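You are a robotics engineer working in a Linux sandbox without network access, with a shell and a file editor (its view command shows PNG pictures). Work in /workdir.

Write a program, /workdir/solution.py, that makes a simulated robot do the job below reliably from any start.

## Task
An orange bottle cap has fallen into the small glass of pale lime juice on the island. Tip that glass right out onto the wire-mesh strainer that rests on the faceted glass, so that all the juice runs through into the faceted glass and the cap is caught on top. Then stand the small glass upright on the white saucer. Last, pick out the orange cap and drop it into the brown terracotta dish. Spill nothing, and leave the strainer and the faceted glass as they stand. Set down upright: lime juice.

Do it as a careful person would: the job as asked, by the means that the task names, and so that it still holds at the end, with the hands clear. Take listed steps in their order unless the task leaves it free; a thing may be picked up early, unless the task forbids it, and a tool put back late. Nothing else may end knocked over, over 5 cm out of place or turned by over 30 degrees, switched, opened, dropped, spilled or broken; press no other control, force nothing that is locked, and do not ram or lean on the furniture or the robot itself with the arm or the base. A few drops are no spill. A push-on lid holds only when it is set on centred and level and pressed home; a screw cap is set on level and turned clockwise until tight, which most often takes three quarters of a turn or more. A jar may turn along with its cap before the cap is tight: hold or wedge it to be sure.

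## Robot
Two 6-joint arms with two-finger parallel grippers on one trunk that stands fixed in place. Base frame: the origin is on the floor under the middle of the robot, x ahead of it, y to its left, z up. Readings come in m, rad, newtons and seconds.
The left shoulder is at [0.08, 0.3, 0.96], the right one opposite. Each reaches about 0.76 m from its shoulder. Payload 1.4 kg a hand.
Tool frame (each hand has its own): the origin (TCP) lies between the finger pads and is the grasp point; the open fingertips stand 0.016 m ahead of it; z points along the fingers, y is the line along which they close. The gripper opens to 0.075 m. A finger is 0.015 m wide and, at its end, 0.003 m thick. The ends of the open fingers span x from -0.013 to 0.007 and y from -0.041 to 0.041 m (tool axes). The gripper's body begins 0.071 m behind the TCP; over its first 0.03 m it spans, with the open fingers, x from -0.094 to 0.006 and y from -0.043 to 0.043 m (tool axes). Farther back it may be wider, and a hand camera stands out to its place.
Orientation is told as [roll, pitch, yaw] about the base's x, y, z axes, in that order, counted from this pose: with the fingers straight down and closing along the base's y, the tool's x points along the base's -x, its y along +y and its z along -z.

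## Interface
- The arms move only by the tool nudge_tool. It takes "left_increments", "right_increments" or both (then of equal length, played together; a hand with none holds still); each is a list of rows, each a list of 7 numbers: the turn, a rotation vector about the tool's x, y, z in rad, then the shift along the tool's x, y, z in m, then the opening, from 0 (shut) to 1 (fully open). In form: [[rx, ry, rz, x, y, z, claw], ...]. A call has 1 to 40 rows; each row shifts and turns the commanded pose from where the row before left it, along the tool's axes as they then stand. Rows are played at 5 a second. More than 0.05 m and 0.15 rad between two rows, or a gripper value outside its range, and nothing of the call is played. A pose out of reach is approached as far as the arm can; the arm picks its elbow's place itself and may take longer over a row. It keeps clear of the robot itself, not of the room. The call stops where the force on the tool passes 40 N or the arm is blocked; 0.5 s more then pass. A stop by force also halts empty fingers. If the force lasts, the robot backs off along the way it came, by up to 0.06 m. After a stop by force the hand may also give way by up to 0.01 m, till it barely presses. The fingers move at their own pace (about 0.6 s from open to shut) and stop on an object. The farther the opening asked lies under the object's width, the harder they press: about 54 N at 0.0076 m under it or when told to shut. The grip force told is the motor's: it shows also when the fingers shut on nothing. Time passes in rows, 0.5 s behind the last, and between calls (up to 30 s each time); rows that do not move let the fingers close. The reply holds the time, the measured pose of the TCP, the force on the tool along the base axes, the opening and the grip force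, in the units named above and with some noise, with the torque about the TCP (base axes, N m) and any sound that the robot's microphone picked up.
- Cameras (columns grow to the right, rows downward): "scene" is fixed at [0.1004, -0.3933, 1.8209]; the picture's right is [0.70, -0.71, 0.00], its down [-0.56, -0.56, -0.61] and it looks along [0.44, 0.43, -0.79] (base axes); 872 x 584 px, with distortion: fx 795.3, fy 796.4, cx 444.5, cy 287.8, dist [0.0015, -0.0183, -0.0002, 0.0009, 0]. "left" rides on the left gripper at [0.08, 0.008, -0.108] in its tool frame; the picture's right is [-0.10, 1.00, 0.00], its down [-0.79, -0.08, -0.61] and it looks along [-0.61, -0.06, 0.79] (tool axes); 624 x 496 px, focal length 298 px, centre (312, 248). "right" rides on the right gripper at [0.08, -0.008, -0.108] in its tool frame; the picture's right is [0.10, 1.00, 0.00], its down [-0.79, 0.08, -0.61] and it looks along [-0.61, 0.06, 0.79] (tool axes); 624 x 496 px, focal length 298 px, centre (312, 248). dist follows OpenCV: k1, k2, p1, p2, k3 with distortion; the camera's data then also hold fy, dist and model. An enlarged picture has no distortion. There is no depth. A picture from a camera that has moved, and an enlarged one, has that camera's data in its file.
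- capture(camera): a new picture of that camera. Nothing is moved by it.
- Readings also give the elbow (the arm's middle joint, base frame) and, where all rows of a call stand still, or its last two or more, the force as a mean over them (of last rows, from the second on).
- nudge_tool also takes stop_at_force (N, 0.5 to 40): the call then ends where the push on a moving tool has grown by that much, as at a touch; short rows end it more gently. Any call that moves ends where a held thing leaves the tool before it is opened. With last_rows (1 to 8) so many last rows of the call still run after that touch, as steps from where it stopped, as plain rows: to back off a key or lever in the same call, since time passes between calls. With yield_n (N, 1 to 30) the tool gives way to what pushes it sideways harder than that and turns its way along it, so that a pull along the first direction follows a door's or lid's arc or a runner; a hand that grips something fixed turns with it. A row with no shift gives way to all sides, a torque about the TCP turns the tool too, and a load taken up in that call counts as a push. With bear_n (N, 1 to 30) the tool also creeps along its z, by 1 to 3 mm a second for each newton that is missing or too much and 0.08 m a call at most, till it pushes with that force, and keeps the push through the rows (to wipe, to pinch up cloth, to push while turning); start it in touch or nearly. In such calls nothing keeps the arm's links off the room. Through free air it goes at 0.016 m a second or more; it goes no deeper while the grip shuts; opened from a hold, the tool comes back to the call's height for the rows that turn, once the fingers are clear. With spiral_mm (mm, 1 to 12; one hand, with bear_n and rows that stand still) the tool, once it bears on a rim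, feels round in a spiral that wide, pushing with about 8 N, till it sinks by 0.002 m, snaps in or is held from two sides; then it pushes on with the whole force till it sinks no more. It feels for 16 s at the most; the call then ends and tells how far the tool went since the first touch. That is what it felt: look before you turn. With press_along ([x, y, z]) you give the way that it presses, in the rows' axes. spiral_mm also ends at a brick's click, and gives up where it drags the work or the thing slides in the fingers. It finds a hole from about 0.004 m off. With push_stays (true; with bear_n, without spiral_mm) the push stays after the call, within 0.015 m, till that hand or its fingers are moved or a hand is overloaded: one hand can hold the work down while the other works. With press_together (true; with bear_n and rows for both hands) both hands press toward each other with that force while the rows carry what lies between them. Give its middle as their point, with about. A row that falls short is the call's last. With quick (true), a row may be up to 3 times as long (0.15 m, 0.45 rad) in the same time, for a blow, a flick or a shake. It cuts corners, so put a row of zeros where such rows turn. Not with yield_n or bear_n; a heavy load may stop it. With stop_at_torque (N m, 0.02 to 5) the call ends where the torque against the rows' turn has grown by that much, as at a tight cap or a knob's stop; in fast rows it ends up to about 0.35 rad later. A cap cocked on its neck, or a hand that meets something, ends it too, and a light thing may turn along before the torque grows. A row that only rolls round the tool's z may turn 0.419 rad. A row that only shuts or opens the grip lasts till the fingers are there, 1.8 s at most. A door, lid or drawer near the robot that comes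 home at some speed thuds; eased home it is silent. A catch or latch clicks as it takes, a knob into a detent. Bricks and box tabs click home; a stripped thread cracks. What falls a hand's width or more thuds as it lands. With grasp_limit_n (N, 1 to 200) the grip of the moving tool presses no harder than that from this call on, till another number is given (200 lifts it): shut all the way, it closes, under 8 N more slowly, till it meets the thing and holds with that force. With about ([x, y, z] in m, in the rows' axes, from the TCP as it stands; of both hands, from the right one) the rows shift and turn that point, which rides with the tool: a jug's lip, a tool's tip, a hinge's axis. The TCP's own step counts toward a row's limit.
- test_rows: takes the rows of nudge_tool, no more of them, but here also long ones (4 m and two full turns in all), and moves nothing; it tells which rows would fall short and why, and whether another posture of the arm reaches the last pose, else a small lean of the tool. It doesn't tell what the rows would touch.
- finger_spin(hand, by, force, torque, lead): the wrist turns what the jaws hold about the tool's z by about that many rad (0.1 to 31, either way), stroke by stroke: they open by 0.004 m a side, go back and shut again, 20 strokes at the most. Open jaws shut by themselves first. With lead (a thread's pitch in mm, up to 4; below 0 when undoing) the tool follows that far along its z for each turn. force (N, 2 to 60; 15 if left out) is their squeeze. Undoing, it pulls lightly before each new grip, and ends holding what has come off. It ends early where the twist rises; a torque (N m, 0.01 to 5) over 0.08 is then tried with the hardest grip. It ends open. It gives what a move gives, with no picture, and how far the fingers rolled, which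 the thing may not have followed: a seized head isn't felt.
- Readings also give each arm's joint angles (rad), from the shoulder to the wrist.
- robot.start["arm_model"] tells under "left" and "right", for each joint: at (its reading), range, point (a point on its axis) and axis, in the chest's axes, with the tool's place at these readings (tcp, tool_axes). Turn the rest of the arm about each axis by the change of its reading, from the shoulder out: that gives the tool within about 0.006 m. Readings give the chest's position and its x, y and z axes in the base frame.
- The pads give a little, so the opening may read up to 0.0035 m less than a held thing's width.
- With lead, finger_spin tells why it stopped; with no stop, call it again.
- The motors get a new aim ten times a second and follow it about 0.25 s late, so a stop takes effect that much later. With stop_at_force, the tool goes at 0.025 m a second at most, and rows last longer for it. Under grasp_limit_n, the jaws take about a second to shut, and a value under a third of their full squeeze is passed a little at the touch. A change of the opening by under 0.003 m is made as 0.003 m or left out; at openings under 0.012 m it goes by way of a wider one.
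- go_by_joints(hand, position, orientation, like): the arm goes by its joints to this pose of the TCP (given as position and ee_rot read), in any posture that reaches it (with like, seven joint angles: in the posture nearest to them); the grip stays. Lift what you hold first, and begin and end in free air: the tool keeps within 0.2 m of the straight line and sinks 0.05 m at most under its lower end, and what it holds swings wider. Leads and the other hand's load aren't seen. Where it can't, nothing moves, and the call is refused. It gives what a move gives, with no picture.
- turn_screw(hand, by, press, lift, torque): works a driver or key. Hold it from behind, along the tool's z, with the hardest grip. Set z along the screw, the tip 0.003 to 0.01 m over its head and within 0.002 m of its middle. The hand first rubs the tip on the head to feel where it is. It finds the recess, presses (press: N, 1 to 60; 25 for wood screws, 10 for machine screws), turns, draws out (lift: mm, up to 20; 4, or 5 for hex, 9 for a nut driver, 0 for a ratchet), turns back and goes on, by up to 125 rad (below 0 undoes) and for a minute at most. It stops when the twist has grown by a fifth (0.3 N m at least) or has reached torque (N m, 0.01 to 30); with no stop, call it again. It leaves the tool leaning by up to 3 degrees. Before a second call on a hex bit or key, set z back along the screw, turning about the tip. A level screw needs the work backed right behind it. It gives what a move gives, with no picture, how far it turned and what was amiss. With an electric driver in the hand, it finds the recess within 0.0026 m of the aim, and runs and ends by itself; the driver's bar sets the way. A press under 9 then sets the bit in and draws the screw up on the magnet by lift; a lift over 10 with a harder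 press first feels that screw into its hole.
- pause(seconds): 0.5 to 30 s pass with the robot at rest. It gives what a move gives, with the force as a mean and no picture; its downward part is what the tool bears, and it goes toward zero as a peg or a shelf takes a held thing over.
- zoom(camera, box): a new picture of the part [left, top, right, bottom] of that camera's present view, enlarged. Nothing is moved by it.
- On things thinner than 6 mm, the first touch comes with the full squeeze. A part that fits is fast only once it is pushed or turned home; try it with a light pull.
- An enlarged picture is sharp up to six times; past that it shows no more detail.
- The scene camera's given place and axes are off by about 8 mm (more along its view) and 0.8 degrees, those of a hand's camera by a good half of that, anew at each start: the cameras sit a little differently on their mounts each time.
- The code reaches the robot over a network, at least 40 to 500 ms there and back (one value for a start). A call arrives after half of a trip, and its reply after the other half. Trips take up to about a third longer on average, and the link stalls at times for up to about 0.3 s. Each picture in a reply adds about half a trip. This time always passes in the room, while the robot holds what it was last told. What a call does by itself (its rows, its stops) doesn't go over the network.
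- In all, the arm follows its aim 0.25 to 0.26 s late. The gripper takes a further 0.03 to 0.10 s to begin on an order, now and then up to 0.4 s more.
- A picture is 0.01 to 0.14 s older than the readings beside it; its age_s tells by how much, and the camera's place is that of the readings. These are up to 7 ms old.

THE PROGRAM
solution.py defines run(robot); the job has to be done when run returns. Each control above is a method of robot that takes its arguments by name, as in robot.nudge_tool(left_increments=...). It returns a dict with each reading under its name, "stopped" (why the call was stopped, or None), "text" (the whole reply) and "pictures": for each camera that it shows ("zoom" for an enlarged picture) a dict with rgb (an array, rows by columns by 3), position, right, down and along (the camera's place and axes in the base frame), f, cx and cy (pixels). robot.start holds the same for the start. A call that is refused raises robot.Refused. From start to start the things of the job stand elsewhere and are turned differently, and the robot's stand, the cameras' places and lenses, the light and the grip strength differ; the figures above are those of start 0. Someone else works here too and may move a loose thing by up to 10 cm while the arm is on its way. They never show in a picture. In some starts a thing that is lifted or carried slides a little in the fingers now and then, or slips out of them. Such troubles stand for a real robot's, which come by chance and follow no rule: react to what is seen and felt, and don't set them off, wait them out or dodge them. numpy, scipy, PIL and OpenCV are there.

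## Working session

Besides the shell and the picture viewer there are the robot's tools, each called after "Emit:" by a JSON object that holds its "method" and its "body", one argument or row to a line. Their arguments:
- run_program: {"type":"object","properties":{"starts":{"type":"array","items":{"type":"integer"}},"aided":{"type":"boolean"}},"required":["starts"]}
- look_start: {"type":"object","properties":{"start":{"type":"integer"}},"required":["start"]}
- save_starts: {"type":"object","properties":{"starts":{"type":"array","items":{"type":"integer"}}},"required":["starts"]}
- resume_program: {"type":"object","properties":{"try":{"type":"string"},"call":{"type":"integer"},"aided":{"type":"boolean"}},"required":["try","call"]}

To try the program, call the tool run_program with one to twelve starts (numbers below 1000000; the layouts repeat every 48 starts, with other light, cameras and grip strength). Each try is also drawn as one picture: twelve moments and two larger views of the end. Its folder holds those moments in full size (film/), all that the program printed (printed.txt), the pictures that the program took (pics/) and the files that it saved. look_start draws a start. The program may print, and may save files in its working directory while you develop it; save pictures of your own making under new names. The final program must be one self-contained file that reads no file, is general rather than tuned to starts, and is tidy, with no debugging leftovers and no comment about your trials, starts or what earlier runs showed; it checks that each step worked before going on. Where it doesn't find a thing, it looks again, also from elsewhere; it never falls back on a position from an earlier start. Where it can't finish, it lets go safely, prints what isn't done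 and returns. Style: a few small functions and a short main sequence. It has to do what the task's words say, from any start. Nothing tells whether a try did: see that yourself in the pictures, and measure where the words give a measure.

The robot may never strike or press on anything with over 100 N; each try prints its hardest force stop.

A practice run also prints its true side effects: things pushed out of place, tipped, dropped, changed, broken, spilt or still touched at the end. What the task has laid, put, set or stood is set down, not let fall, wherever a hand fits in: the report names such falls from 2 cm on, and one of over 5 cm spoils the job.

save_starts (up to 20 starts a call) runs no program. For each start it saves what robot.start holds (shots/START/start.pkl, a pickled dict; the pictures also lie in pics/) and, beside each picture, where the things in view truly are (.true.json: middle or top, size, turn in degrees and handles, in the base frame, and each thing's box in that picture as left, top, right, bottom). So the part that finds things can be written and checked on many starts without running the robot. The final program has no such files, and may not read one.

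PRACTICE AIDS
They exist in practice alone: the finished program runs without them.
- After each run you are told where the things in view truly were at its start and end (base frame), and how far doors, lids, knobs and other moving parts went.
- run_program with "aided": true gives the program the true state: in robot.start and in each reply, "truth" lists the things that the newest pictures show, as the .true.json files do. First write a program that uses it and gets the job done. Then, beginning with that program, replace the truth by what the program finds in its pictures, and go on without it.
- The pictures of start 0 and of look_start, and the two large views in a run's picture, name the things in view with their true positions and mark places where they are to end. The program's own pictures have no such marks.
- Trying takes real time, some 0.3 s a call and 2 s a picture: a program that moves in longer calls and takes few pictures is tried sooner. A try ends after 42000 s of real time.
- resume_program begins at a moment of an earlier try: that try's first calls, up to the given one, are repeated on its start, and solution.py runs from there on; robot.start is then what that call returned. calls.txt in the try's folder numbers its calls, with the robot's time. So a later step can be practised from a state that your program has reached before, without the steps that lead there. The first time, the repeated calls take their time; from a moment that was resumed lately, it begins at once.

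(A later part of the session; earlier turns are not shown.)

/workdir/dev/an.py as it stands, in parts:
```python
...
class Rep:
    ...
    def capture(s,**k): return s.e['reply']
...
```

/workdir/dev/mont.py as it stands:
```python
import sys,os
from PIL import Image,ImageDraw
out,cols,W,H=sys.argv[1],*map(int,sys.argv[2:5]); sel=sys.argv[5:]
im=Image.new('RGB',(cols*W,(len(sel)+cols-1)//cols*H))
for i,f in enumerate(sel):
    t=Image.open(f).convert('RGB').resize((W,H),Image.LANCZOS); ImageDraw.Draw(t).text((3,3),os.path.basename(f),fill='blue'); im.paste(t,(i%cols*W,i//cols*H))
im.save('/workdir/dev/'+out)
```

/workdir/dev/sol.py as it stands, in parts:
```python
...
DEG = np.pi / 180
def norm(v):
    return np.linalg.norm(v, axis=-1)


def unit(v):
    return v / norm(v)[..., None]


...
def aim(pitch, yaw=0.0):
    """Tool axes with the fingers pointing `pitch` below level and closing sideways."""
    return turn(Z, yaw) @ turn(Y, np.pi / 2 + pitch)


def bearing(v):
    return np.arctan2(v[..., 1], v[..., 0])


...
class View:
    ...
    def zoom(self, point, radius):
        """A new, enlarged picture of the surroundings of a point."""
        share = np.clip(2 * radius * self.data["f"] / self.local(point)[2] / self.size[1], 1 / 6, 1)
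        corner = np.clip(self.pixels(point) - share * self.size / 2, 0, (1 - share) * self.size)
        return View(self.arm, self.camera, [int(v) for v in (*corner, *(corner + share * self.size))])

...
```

View /workdir/runs/080_start1186/film.png

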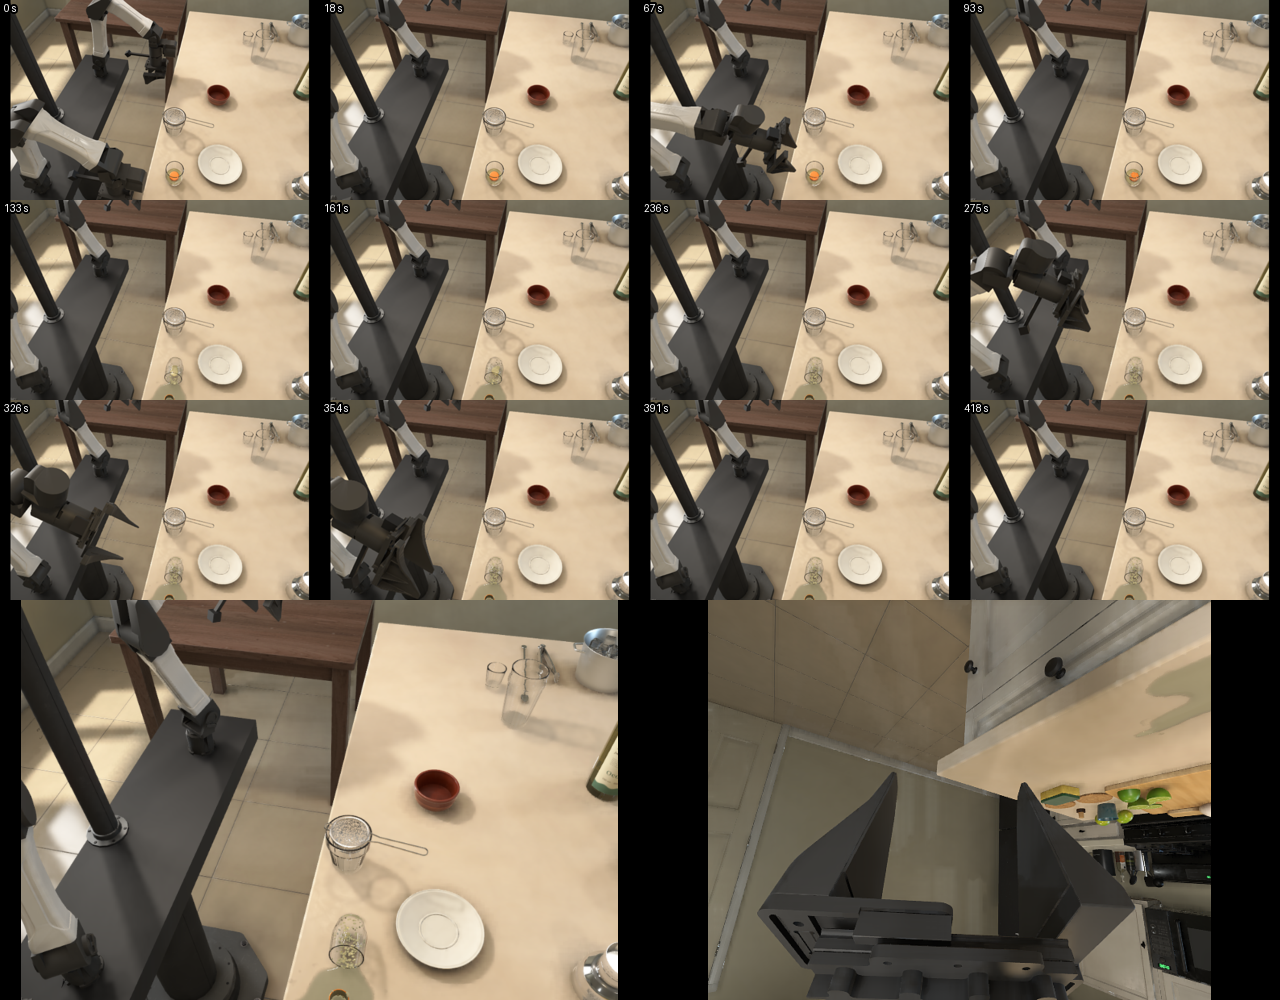

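View /workdir/runs/080_start1185/film.png

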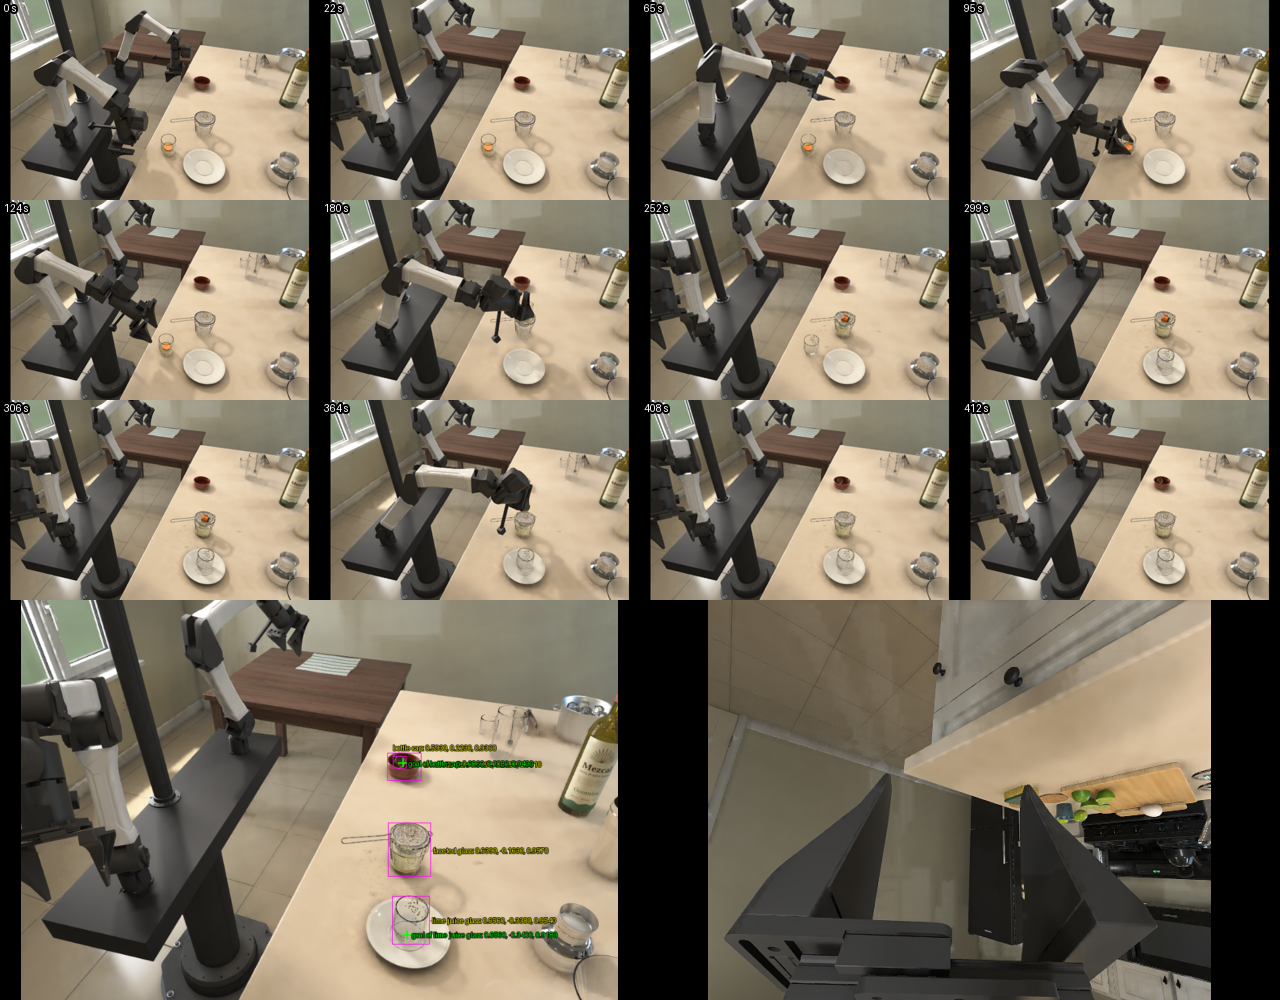

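```bash
cd /workdir; cat > dev/peek_sol.py <<'E'
import numpy as np
from scipy.spatial.transform import Rotation
def run(robot):
    s=robot.pause(seconds=0.5); A=Rotation.from_euler("xyz",s['right_ee_rot']).as_matrix()*[-1,1,-1]
    T={t['name']:t for t in robot.capture(camera='scene')['truth']}; g=T.get('lime juice glass')
    print(s['right_position'],'pitch %.1f roll %.1f'%(np.degrees(np.arcsin(-A[2,2])),np.degrees(np.arcsin(A[2,1]))),s['right_width'],s['right_grip_force'],g and (g['centre'],g['tilt'],((np.array(g['centre'])-s['right_position'])@A*1e3).round()))
E
cp dev/peek_sol.py solution.py; cd dev; python3 mont.py m1.png 2 624 496 ../runs/080_start1185/pics/102_zoom.png ../runs/080_start1185/pics/110_zoom.png ../runs/080_start1185/pics/109_right.png ../runs/080_start1185/pics/140_zoom.png
```

```text
(no output)
```

View /workdir/dev/m1.png

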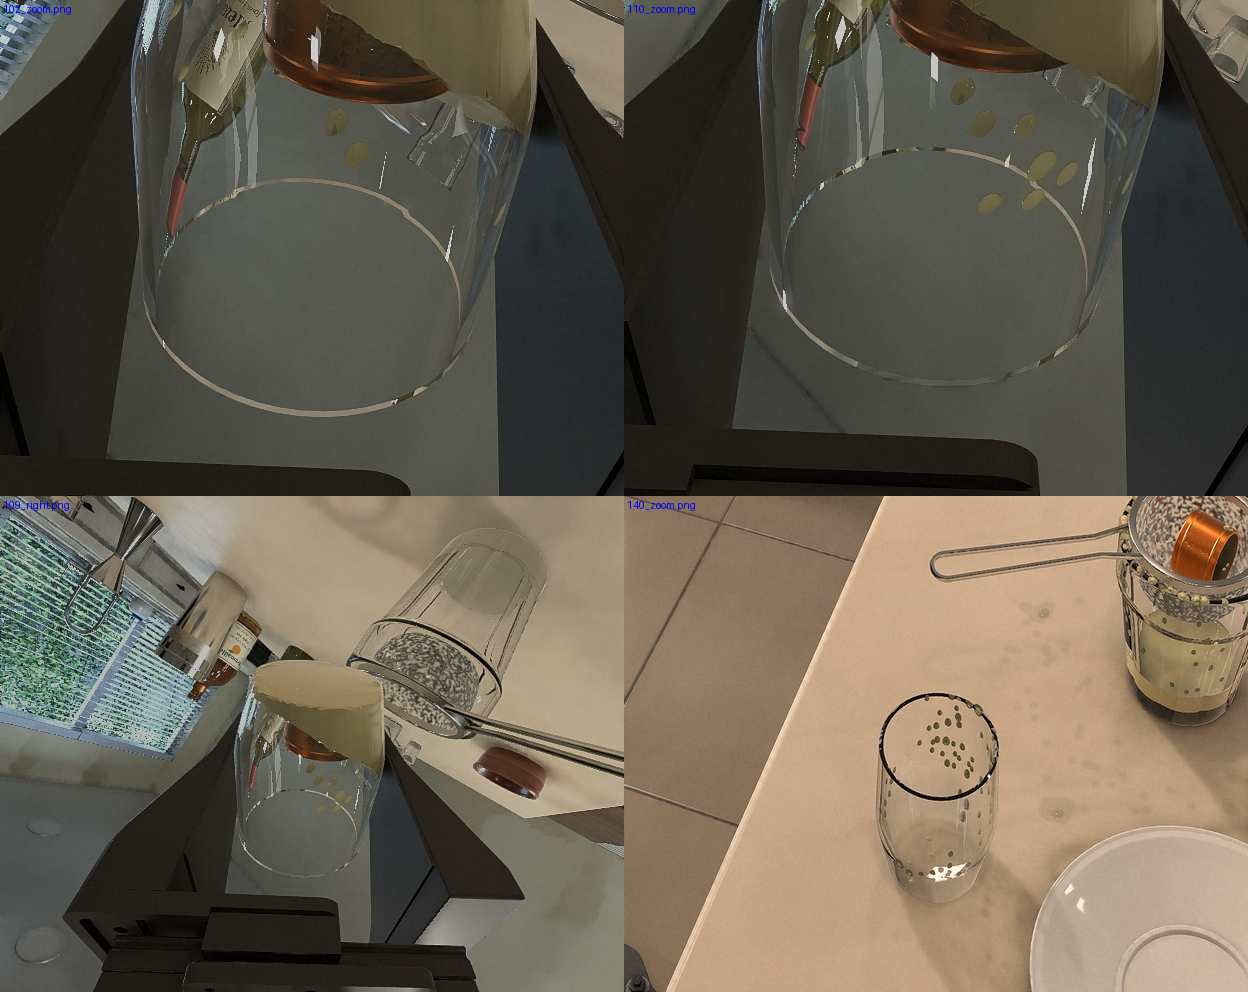

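Emit:
{"method": "resume_program", "body": {
  "try": "080_start1185",
  "call": 71,
  "aided": true
}}

```text
start 1185: the program ran to its end; ended at 146 s after 2 calls; force stops 0; side effects: lime glass is still touched; picture: runs/081_start1185/film.png
truly, at the start (base frame, m): lime juice glass middle [0.515, -0.296, 0.948], turned -96.0 degrees; faceted glass middle [0.639, -0.163, 0.957], turned 82.0 degrees; salt saucer top [0.656, -0.34, 0.918], turned 73.0 degrees; bottle cap middle [0.515, -0.296, 0.929], turned -96.0 degrees; terracotta dish middle [0.606, 0.208, 0.931], turned -164.0 degrees; saucer middle [0.656, -0.34, 0.922], turned 73.0 degrees; tea strainer middle [0.595, -0.181, 1.003], turned 22.0 degrees; top left island unit drawer middle [0.768, 0.461, 0.774], slid to 0.0 (shut 0.0, open 0.475); right middle island unit door middle [0.49, -0.237, 0.504], turned to 0.0 degrees (shut 0.0, open 108.0)
truly, at the end (base frame, m): lime juice glass middle [0.499, -0.296, 0.966], turned -97.0 degrees; faceted glass middle [0.639, -0.163, 0.957], turned 82.0 degrees; salt saucer top [0.656, -0.34, 0.918], turned 73.0 degrees; bottle cap middle [0.5, -0.294, 0.947], turned -96.0 degrees; terracotta dish middle [0.606, 0.208, 0.931], turned -164.0 degrees; saucer middle [0.656, -0.34, 0.922], turned 73.0 degrees; tea strainer middle [0.595, -0.181, 1.003], turned 22.0 degrees; shaker strainer top middle [0.923, -0.309, 0.949], turned -96.0 degrees; shaker cap middle [0.923, -0.309, 0.997], turned -96.0 degrees; martini glass middle [0.909, -0.483, 0.994], turned 64.0 degrees
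truly, parts that move: top left island unit drawer slides from 0 (shut) to 475 (open) mm: 0 at the start, 0 to 0 on the way, 0 at the end; right middle island unit door turns from 0 (shut) to 108 (open) degrees: 0 at the start, 0 to 0 on the way, 0 at the end; right island unit drawer slides from 0 (shut) to 475 (open) mm: 0 at the start, 0 to 0 on the way, 0 at the end
[0.5094, -0.2961, 0.9512] pitch 12.5 roll 0.6 0.058 23.9 ([0.499, -0.296, 0.966], 1, array([-12.,   0., -13.]))
```

Emit:
{"method": "resume_program", "body": {
  "try": "080_start1185",
  "call": 90,
  "aided": true
}}

```text
start 1185: the program ran to its end; ended at 188 s after 2 calls; force stops 0; side effects: lime glass is still touched; picture: runs/082_start1185/film.png
truly, at the start (base frame, m): lime juice glass middle [0.515, -0.296, 0.948], turned -96.0 degrees; faceted glass middle [0.639, -0.163, 0.957], turned 82.0 degrees; salt saucer top [0.656, -0.34, 0.918], turned 73.0 degrees; bottle cap middle [0.515, -0.296, 0.929], turned -96.0 degrees; terracotta dish middle [0.606, 0.208, 0.931], turned -164.0 degrees; saucer middle [0.656, -0.34, 0.922], turned 73.0 degrees; tea strainer middle [0.595, -0.181, 1.003], turned 22.0 degrees; top left island unit drawer middle [0.768, 0.461, 0.774], slid to 0.0 (shut 0.0, open 0.475); right middle island unit door middle [0.49, -0.237, 0.504], turned to 0.0 degrees (shut 0.0, open 108.0)
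truly, at the end (base frame, m): lime juice glass middle [0.632, -0.227, 1.057], turned -54.0 degrees; faceted glass middle [0.639, -0.163, 0.957], turned 82.0 degrees; salt saucer top [0.656, -0.34, 0.918], turned 73.0 degrees; terracotta dish middle [0.606, 0.208, 0.931], turned -164.0 degrees; tea strainer middle [0.595, -0.181, 1.003], turned 22.0 degrees; saucer middle [0.656, -0.34, 0.922], turned 73.0 degrees; shaker cap middle [0.923, -0.309, 0.997], turned -96.0 degrees; shaker strainer top middle [0.923, -0.309, 0.949], turned -96.0 degrees; martini glass middle [0.909, -0.483, 0.994], turned 64.0 degrees
truly, parts that move: top left island unit drawer slides from 0 (shut) to 475 (open) mm: 0 at the start, 0 to 0 on the way, 0 at the end; right middle island unit door turns from 0 (shut) to 108 (open) degrees: 0 at the start, 0 to 0 on the way, 0 at the end
[0.6409, -0.2226, 1.0467] pitch 30.5 roll -26.8 0.0577 22.0 ([0.632, -0.227, 1.057], 33, array([ -4.,  -1., -14.]))
```

Emit:
{"method": "resume_program", "body": {
  "try": "080_start1185",
  "call": 93,
  "aided": true
}}

```text
start 1185: the program ran to its end; ended at 199 s after 2 calls; force stops 0; side effects: lime glass tipped; lime glass is still touched; picture: runs/083_start1185/film.png
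truly, at the start (base frame, m): lime juice glass middle [0.515, -0.296, 0.948], turned -96.0 degrees; faceted glass middle [0.639, -0.163, 0.957], turned 82.0 degrees; salt saucer top [0.656, -0.34, 0.918], turned 73.0 degrees; bottle cap middle [0.515, -0.296, 0.929], turned -96.0 degrees; terracotta dish middle [0.606, 0.208, 0.931], turned -164.0 degrees; saucer middle [0.656, -0.34, 0.922], turned 73.0 degrees; tea strainer middle [0.595, -0.181, 1.003], turned 22.0 degrees; top left island unit drawer middle [0.768, 0.461, 0.774], slid to 0.0 (shut 0.0, open 0.475); right middle island unit door middle [0.49, -0.237, 0.504], turned to 0.0 degrees (shut 0.0, open 108.0)
truly, at the end (base frame, m): lime juice glass middle [0.632, -0.228, 1.052], turned -22.0 degrees; faceted glass middle [0.639, -0.163, 0.957], turned 82.0 degrees; salt saucer top [0.656, -0.34, 0.918], turned 73.0 degrees; terracotta dish middle [0.606, 0.208, 0.931], turned -164.0 degrees; tea strainer middle [0.595, -0.181, 1.003], turned 22.0 degrees; saucer middle [0.656, -0.34, 0.922], turned 73.0 degrees; shaker cap middle [0.923, -0.309, 0.997], turned -96.0 degrees; shaker strainer top middle [0.923, -0.309, 0.949], turned -96.0 degrees; martini glass middle [0.909, -0.483, 0.994], turned 64.0 degrees
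truly, parts that move: top left island unit drawer slides from 0 (shut) to 475 (open) mm: 0 at the start, 0 to 0 on the way, 0 at the end; right middle island unit door turns from 0 (shut) to 108 (open) degrees: 0 at the start, 0 to 0 on the way, 0 at the end
[0.6401, -0.2281, 1.0415] pitch 44.0 roll -45.2 0.0577 21.7 ([0.632, -0.228, 1.052], 73, array([ -1.,  -2., -13.]))
```

```bash
cd /workdir; cat > solution.py <<'E'
import numpy as np, cv2
from scipy.spatial.transform import Rotation
def run(robot):
    s=robot.start; A=Rotation.from_euler("xyz",s['right_ee_rot']).as_matrix()*[-1,1,-1]
    T={t['name']:t for t in s['truth']}; g=T.get('lime juice glass')
    print(s['right_position'],s['right_ee_rot'],s['right_width'],{k:v for k,v in g.items() if k not in('name','box','boxes')})
    c=s['pictures']['scene']; d=np.array([0.635,-0.18,1.01])-c['position']; z=d@c['along']; u,v=c['cx']+c['f']*(d@c['right'])/z,c['cy']+c['f']*(d@c['down'])/z
    robot.zoom(camera='scene',box=[int(u-90),int(v-60),int(u+90),int(v+60)]); robot.capture(camera='right')
E
```

```text
(no output)
```

Emit:
{"method": "resume_program", "body": {
  "try": "080_start1185",
  "call": 94,
  "aided": true
}}

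```text
start 1185: the program crashed; ended at 200 s after 0 calls; force stops 0; side effects: lime glass tipped; lime glass is still touched; something was spilt; picture: runs/084_start1185/film.png
truly, at the start (base frame, m): lime juice glass middle [0.515, -0.296, 0.948], turned -96.0 degrees; faceted glass middle [0.639, -0.163, 0.957], turned 82.0 degrees; salt saucer top [0.656, -0.34, 0.918], turned 73.0 degrees; bottle cap middle [0.515, -0.296, 0.929], turned -96.0 degrees; terracotta dish middle [0.606, 0.208, 0.931], turned -164.0 degrees; saucer middle [0.656, -0.34, 0.922], turned 73.0 degrees; tea strainer middle [0.595, -0.181, 1.003], turned 22.0 degrees; top left island unit drawer middle [0.768, 0.461, 0.774], slid to 0.0 (shut 0.0, open 0.475); right middle island unit door middle [0.49, -0.237, 0.504], turned to 0.0 degrees (shut 0.0, open 108.0)
truly, at the end (base frame, m): lime juice glass middle [0.633, -0.225, 1.059], turned -2.0 degrees; faceted glass middle [0.639, -0.163, 0.957], turned 82.0 degrees; salt saucer top [0.656, -0.34, 0.918], turned 73.0 degrees; terracotta dish middle [0.606, 0.208, 0.931], turned -164.0 degrees; tea strainer middle [0.595, -0.181, 1.003], turned 22.0 degrees; saucer middle [0.656, -0.34, 0.922], turned 73.0 degrees; shaker cap middle [0.923, -0.309, 0.997], turned -96.0 degrees; shaker strainer top middle [0.923, -0.309, 0.949], turned -96.0 degrees; martini glass middle [0.909, -0.483, 0.994], turned 64.0 degrees
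truly, parts that move: top left island unit drawer slides from 0 (shut) to 475 (open) mm: 0 at the start, 0 to 0 on the way, 0 at the end; right middle island unit door turns from 0 (shut) to 108 (open) degrees: 0 at the start, 0 to 0 on the way, 0 at the end
[0.6411, -0.226, 1.0493] [-0.82, 0.099, 1.517] 0.0577 {'centre': [0.633, -0.225, 1.059], 'size': [0.059, 0.058, 0.072], 'yaw': -2.0, 'tilt': 85, 'foot_top_z': [1.016, 1.102]}
Traceback (most recent call last):
  File "solution.py", line 7, in run
    c=s['pictures']['scene']; d=np.array([0.635,-0.18,1.01])-c['position']; z=d@c['along']; u,v=c['cx']+c['f']*(d@c['right'])/z,c['cy']+c['f']*(d@c['down'])/z
      ~~~~~~~~~~~~~^^^^^^^^^
KeyError: 'scene'
```

Emit:
{"method": "resume_program", "body": {
  "try": "080_start1185",
  "call": 95,
  "aided": true
}}

```text
start 1185: the program crashed; ended at 203 s after 0 calls; force stops 0; side effects: lime glass tipped; lime glass is still touched; something was spilt; picture: runs/085_start1185/film.png
truly, at the start (base frame, m): lime juice glass middle [0.515, -0.296, 0.948], turned -96.0 degrees; faceted glass middle [0.639, -0.163, 0.957], turned 82.0 degrees; salt saucer top [0.656, -0.34, 0.918], turned 73.0 degrees; bottle cap middle [0.515, -0.296, 0.929], turned -96.0 degrees; terracotta dish middle [0.606, 0.208, 0.931], turned -164.0 degrees; saucer middle [0.656, -0.34, 0.922], turned 73.0 degrees; tea strainer middle [0.595, -0.181, 1.003], turned 22.0 degrees; top left island unit drawer middle [0.768, 0.461, 0.774], slid to 0.0 (shut 0.0, open 0.475); right middle island unit door middle [0.49, -0.237, 0.504], turned to 0.0 degrees (shut 0.0, open 108.0)
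truly, at the end (base frame, m): lime juice glass middle [0.633, -0.225, 1.06], turned 13.0 degrees; faceted glass middle [0.639, -0.163, 0.957], turned 82.0 degrees; salt saucer top [0.656, -0.34, 0.918], turned 73.0 degrees; terracotta dish middle [0.606, 0.208, 0.931], turned -164.0 degrees; tea strainer middle [0.595, -0.181, 1.003], turned 22.0 degrees; saucer middle [0.656, -0.34, 0.922], turned 73.0 degrees; shaker cap middle [0.923, -0.309, 0.997], turned -96.0 degrees; shaker strainer top middle [0.923, -0.309, 0.949], turned -96.0 degrees; martini glass middle [0.909, -0.483, 0.994], turned 64.0 degrees
truly, parts that move: top left island unit drawer slides from 0 (shut) to 475 (open) mm: 0 at the start, 0 to 0 on the way, 0 at the end; right middle island unit door turns from 0 (shut) to 108 (open) degrees: 0 at the start, 0 to 0 on the way, 0 at the end
[0.6409, -0.2235, 1.0517] [-0.827, 0.237, 1.511] 0.0577 {'centre': [0.633, -0.225, 1.06], 'size': [0.059, 0.058, 0.072], 'yaw': 13.0, 'tilt': 92, 'foot_top_z': [1.019, 1.102]}
Traceback (most recent call last):
  File "solution.py", line 7, in run
    c=s['pictures']['scene']; d=np.array([0.635,-0.18,1.01])-c['position']; z=d@c['along']; u,v=c['cx']+c['f']*(d@c['right'])/z,c['cy']+c['f']*(d@c['down'])/z
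      ~~~~~~~~~~~~~^^^^^^^^^
KeyError: 'scene'
```

Emit:
{"method": "resume_program", "body": {
  "try": "080_start1185",
  "call": 97,
  "aided": true
}}

```text
start 1185: the program crashed; ended at 208 s after 0 calls; force stops 0; side effects: lime glass tipped; lime glass is still touched; something was spilt; picture: runs/086_start1185/film.png
truly, at the start (base frame, m): lime juice glass middle [0.515, -0.296, 0.948], turned -96.0 degrees; faceted glass middle [0.639, -0.163, 0.957], turned 82.0 degrees; salt saucer top [0.656, -0.34, 0.918], turned 73.0 degrees; bottle cap middle [0.515, -0.296, 0.929], turned -96.0 degrees; terracotta dish middle [0.606, 0.208, 0.931], turned -164.0 degrees; saucer middle [0.656, -0.34, 0.922], turned 73.0 degrees; tea strainer middle [0.595, -0.181, 1.003], turned 22.0 degrees; top left island unit drawer middle [0.768, 0.461, 0.774], slid to 0.0 (shut 0.0, open 0.475); right middle island unit door middle [0.49, -0.237, 0.504], turned to 0.0 degrees (shut 0.0, open 108.0)
truly, at the end (base frame, m): lime juice glass middle [0.635, -0.215, 1.066], turned 32.0 degrees; faceted glass middle [0.639, -0.163, 0.957], turned 82.0 degrees; salt saucer top [0.656, -0.34, 0.918], turned 73.0 degrees; terracotta dish middle [0.606, 0.208, 0.931], turned -164.0 degrees; tea strainer middle [0.595, -0.181, 1.003], turned 22.0 degrees; saucer middle [0.656, -0.34, 0.922], turned 73.0 degrees; shaker cap middle [0.923, -0.309, 0.997], turned -96.0 degrees; shaker strainer top middle [0.923, -0.309, 0.949], turned -96.0 degrees; martini glass middle [0.909, -0.483, 0.994], turned 64.0 degrees
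truly, parts that move: top left island unit drawer slides from 0 (shut) to 475 (open) mm: 0 at the start, 0 to 0 on the way, 0 at the end; right middle island unit door turns from 0 (shut) to 108 (open) degrees: 0 at the start, 0 to 0 on the way, 0 at the end
[0.6433, -0.2137, 1.0581] [-0.847, 0.461, 1.508] 0.0577 {'centre': [0.635, -0.215, 1.066], 'size': [0.059, 0.058, 0.072], 'yaw': 32.0, 'tilt': 105, 'foot_top_z': [1.018, 1.114]}
Traceback (most recent call last):
  File "solution.py", line 7, in run
    c=s['pictures']['scene']; d=np.array([0.635,-0.18,1.01])-c['position']; z=d@c['along']; u,v=c['cx']+c['f']*(d@c['right'])/z,c['cy']+c['f']*(d@c['down'])/z
      ~~~~~~~~~~~~~^^^^^^^^^
KeyError: 'scene'
```

```bash
cd /workdir/dev; ls ../runs/084_start1185/pics; python3 mont.py m1.png 2 624 430 $(for r in 084 085 086; do ls ../runs/${r}_start1185/pics/*zoom.png | tail -1;  ls ../runs/${r}_start1185/pics/*right.png | tail -1; done)
```

```text
ls: cannot access '../runs/084_start1185/pics': No such file or directory
ls: cannot access '../runs/084_start1185/pics/*zoom.png': No such file or directory
ls: cannot access '../runs/084_start1185/pics/*right.png': No such file or directory
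ls: cannot access '../runs/085_start1185/pics/*zoom.png': No such file or directory
ls: cannot access '../runs/085_start1185/pics/*right.png': No such file or directory
ls: cannot access '../runs/086_start1185/pics/*zoom.png': No such file or directory
ls: cannot access '../runs/086_start1185/pics/*right.png': No such file or directory
Traceback (most recent call last):
AttributeError: '_idat' object has no attribute 'fileno'

During handling of the above exception, another exception occurred:

Traceback (most recent call last):
  File "/workdir/dev/mont.py", line 7, in <module>
    im.save('/workdir/dev/'+out)
    ~~~~~~~^^^^^^^^^^^^^^^^^^^^^
ValueError: cannot write empty image
```

View /workdir/dev/m1.png

```bash
cd /workdir/dev; cat > t16.py <<'E'
from an import *
ring=np.array([0.6376,-0.1636,0.912+0.093])
for c,e,t in (([0.633,-0.225,1.059],[-0.82,0.099,1.517],85),([0.633,-0.225,1.06],[-0.827,0.237,1.511],92),([0.635,-0.215,1.066],[-0.847,0.461,1.508],105)):
    A=Rotation.from_euler('xyz',e).as_matrix()*[-1,1,-1]
    for p in (5,10,15,20):
        ax=A@aim(p*DEG)[2]; down=unit(-Z+ax*ax[2]); lip=np.array(c)+0.036*ax+0.027*down
        print(t,'hold',p,'tilt %.0f'%(np.arccos(ax[2])/DEG),'toward %.0f'%(bearing(ax)/DEG),'lip',(lip-ring)*1e3, 'r %.0f'%(norm((lip-ring)[:2])*1e3))
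E
python3 t16.py; ls ../runs/*/log.pkl | cut -d/ -f3 | tr '\n' ' '; grep -h gauge_hold ../runs/0[67]*/dbg.txt | grep true | awk '{$1="";$2="";print}' | tr -d '[]()' | awk '{print $2,$3,$4,"|",$6,$7,"| dx",$9-$13,"dz",$10-$14,"dtilt",$11-$15}' | sort -k2 -n | awk 'NR<=8||NR%6==0||$2>37'
```

```text
85 hold 5 tilt 92 toward 91 lip [ -4.9 -26.5  25.6] r 27
85 hold 10 tilt 89 toward 94 lip [ -7.3 -25.   27.7] r 26
85 hold 15 tilt 85 toward 98 lip [ -9.8 -23.7  30. ] r 26
85 hold 20 tilt 82 toward 102 lip [-12.5 -22.8  32.3] r 26
92 hold 5 tilt 100 toward 90 lip [ -4.8 -30.7  22.1] r 31
92 hold 10 tilt 97 toward 94 lip [ -6.9 -28.9  24. ] r 30
92 hold 15 tilt 93 toward 98 lip [ -9.1 -27.3  26. ] r 29
92 hold 20 tilt 90 toward 101 lip [-11.6 -26.   28.2] r 28
105 hold 5 tilt 113 toward 90 lip [ -2.8 -28.8  22.1] r 29
105 hold 10 tilt 110 toward 94 lip [ -4.5 -26.6  23.5] r 27
105 hold 15 tilt 106 toward 98 lip [ -6.4 -24.5  25.1] r 25
105 hold 20 tilt 102 toward 102 lip [ -8.5 -22.7  26.9] r 24
004_start7 005_start11 006_start10 006_start11 006_start18 006_start31 007_start0 007_start14 007_start23 007_start3 007_start40 007_start44 007_start45 007_start9 010_start2 011_start0 011_start10 011_start2 011_start23 011_start24 011_start26 011_start44 011_start9 012_start9 013_start9 014_start9 015_start9 019_start9 020_start9 022_start44 026_start51 033_start28 033_start44 044_start1000 045_start1009 046_start1000 047_start1009 060_start1047 068_start1093 069_start1093 070_start1093 078_start1155 078_start1156 078_start1158 15 27 9 | 10 28 | dx -7 dz 7 dtilt -5
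6 27 1 | 10 33 | dx -5 dz 1 dtilt 3
6 27 4 | 7 27 | dx -5 dz 1 dtilt 2
7 27 4 | 10 33 | dx -4 dz 1 dtilt 2
10 28 5 | 10 33 | dx -5 dz 5 dtilt -1
5 28 2 | 10 33 | dx -5 dz 3 dtilt 1
6 28 -3 | 10 33 | dx -4 dz -1 dtilt 2
6 28 2 | 10 33 | dx -5 dz 2 dtilt 1
6 29 5 | 10 33 | dx -2 dz 1 dtilt 1
7 30 4 | 10 33 | dx -4 dz 2 dtilt 1
9 30 7 | 9 30 | dx -2 dz -1 dtilt 0
7 31 5 | 10 33 | dx -3 dz -1 dtilt 1
8 31 5 | 10 33 | dx -3 dz 1 dtilt 0
10 32 4 | 10 33 | dx 3 dz -2 dtilt -1
7 32 3 | 10 33 | dx -2 dz 1 dtilt 0
9 32 2 | 10 33 | dx -1 dz 2 dtilt 1
10 33 0 | 10 33 | dx 1 dz -1 dtilt 0
9 33 1 | 10 33 | dx 0 dz -1 dtilt -1
9 33 5 | 10 33 | dx -4 dz 1 dtilt 0
8 34 5 | 10 33 | dx -3 dz 1 dtilt 1
10 35 8 | 10 33 | dx -1 dz 0 dtilt 0
14 36 -3 | 10 33 | dx 4 dz -2 dtilt -3
9 36 6 | 10 33 | dx -2 dz 1 dtilt 0
16 39 -8 | 14 36 | dx 8 dz -6 dtilt -4
14 40 1 | 10 33 | dx 0 dz 0 dtilt -4
```

```bash
cd /workdir; cp dev/peek_sol.py solution.py
```

```text
(no output)
```

Emit:
{"method": "resume_program", "body": {
  "try": "080_start1186",
  "call": 60,
  "aided": true
}}

```text
start 1186: the program ran to its end; ended at 112 s after 2 calls; force stops 0; side effects: lime glass is still touched; picture: runs/087_start1186/film.png
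truly, at the start (base frame, m): lime juice glass middle [0.519, -0.22, 0.958], turned -90.0 degrees; faceted glass middle [0.485, -0.025, 0.967], turned -128.0 degrees; salt saucer top [0.664, -0.142, 0.928], turned 121.0 degrees; bottle cap middle [0.519, -0.22, 0.94], turned -90.0 degrees; terracotta dish middle [0.641, 0.176, 0.942], turned 30.0 degrees; tea strainer middle [0.533, -0.032, 1.014], turned 172.0 degrees; saucer middle [0.664, -0.142, 0.932], turned 121.0 degrees; right middle island unit door middle [0.488, -0.164, 0.515], turned to 0.0 degrees (shut 0.0, open 108.0); left middle island unit door middle [0.489, 0.124, 0.515], turned to 0.0 degrees (shut 0.0, open 108.0)
truly, at the end (base frame, m): lime juice glass middle [0.516, -0.222, 0.958], turned -93.0 degrees; faceted glass middle [0.485, -0.025, 0.967], turned -128.0 degrees; salt saucer top [0.664, -0.142, 0.928], turned 121.0 degrees; terracotta dish middle [0.641, 0.176, 0.942], turned 30.0 degrees; saucer middle [0.664, -0.142, 0.932], turned 121.0 degrees; tea strainer middle [0.533, -0.032, 1.014], turned 172.0 degrees; shaker strainer top middle [0.926, -0.189, 0.959], turned -90.0 degrees; shaker cap middle [0.926, -0.189, 1.008], turned -90.0 degrees; right middle island unit door middle [0.488, -0.164, 0.515], turned to 0.0 degrees (shut 0.0, open 108.0)
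truly, parts that move: right middle island unit door turns from 0 (shut) to 108 (open) degrees: 0 at the start, 0 to 0 on the way, 0 at the end; left middle island unit door turns from 0 (shut) to 108 (open) degrees: 0 at the start, 0 to 0 on the way, 0 at the end; right island unit drawer slides from 0 (shut) to 475 (open) mm: 0 at the start, 0 to 0 on the way, 0 at the end
[0.5078, -0.222, 0.9592] pitch 8.1 roll -2.1 0.0578 23.3 ([0.516, -0.222, 0.958], 0, array([ 0., -1.,  8.]))
```

Emit:
{"method": "resume_program", "body": {
  "try": "080_start1186",
  "call": 63,
  "aided": true
}}

```text
start 1186: the program ran to its end; ended at 117 s after 2 calls; force stops 0; side effects: lime glass is still touched; picture: runs/088_start1186/film.png
truly, at the start (base frame, m): lime juice glass middle [0.519, -0.22, 0.958], turned -90.0 degrees; faceted glass middle [0.485, -0.025, 0.967], turned -128.0 degrees; salt saucer top [0.664, -0.142, 0.928], turned 121.0 degrees; bottle cap middle [0.519, -0.22, 0.94], turned -90.0 degrees; terracotta dish middle [0.641, 0.176, 0.942], turned 30.0 degrees; tea strainer middle [0.533, -0.032, 1.014], turned 172.0 degrees; saucer middle [0.664, -0.142, 0.932], turned 121.0 degrees; right middle island unit door middle [0.488, -0.164, 0.515], turned to 0.0 degrees (shut 0.0, open 108.0); left middle island unit door middle [0.489, 0.124, 0.515], turned to 0.0 degrees (shut 0.0, open 108.0)
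truly, at the end (base frame, m): lime juice glass middle [0.516, -0.146, 0.98], turned -84.0 degrees; faceted glass middle [0.485, -0.025, 0.967], turned -128.0 degrees; salt saucer top [0.664, -0.142, 0.928], turned 121.0 degrees; terracotta dish middle [0.641, 0.176, 0.942], turned 30.0 degrees; tea strainer middle [0.533, -0.032, 1.014], turned 172.0 degrees; saucer middle [0.664, -0.142, 0.932], turned 121.0 degrees; shaker strainer top middle [0.926, -0.189, 0.959], turned -90.0 degrees; shaker cap middle [0.926, -0.189, 1.008], turned -90.0 degrees
truly, parts that move: right middle island unit door turns from 0 (shut) to 108 (open) degrees: 0 at the start, 0 to 0 on the way, 0 at the end; left middle island unit door turns from 0 (shut) to 108 (open) degrees: 0 at the start, 0 to 0 on the way, 0 at the end
[0.5085, -0.1462, 0.9816] pitch 8.3 roll -2.3 0.0578 23.9 ([0.516, -0.146, 0.98], 0, array([ 1., -2.,  7.]))
```

Emit:
{"method": "resume_program", "body": {
  "try": "080_start1186",
  "call": 64,
  "aided": true
}}

```text
start 1186: the program ran to its end; ended at 124 s after 2 calls; force stops 0; side effects: lime glass tipped; liqueur/cap on the floor; spilled 26 ml or g; lime glass was dropped, not set down; something was spilt; picture: runs/089_start1186/film.png
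truly, at the start (base frame, m): lime juice glass middle [0.519, -0.22, 0.958], turned -90.0 degrees; faceted glass middle [0.485, -0.025, 0.967], turned -128.0 degrees; salt saucer top [0.664, -0.142, 0.928], turned 121.0 degrees; bottle cap middle [0.519, -0.22, 0.94], turned -90.0 degrees; terracotta dish middle [0.641, 0.176, 0.942], turned 30.0 degrees; tea strainer middle [0.533, -0.032, 1.014], turned 172.0 degrees; saucer middle [0.664, -0.142, 0.932], turned 121.0 degrees; right middle island unit door middle [0.488, -0.164, 0.515], turned to 0.0 degrees (shut 0.0, open 108.0); left middle island unit door middle [0.489, 0.124, 0.515], turned to 0.0 degrees (shut 0.0, open 108.0)
truly, at the end (base frame, m): lime juice glass middle [0.473, -0.169, 0.952], turned -67.0 degrees; faceted glass middle [0.485, -0.025, 0.967], turned -128.0 degrees; salt saucer top [0.664, -0.142, 0.928], turned 121.0 degrees; terracotta dish middle [0.641, 0.176, 0.942], turned 30.0 degrees; tea strainer middle [0.533, -0.032, 1.014], turned 172.0 degrees; saucer middle [0.664, -0.142, 0.932], turned 121.0 degrees; shaker cap middle [0.926, -0.189, 1.008], turned -90.0 degrees; shaker strainer top middle [0.926, -0.189, 0.959], turned -90.0 degrees
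truly, parts that move: right middle island unit door turns from 0 (shut) to 108 (open) degrees: 0 at the start, 0 to 0 on the way, 0 at the end; left middle island unit door turns from 0 (shut) to 108 (open) degrees: 0 at the start, 0 to 0 on the way, 0 at the end
[0.5169, -0.1205, 1.0946] pitch 14.9 roll -11.8 0.055 0.0 ([0.473, -0.169, 0.952], 78, array([154.,  16., -24.]))
```

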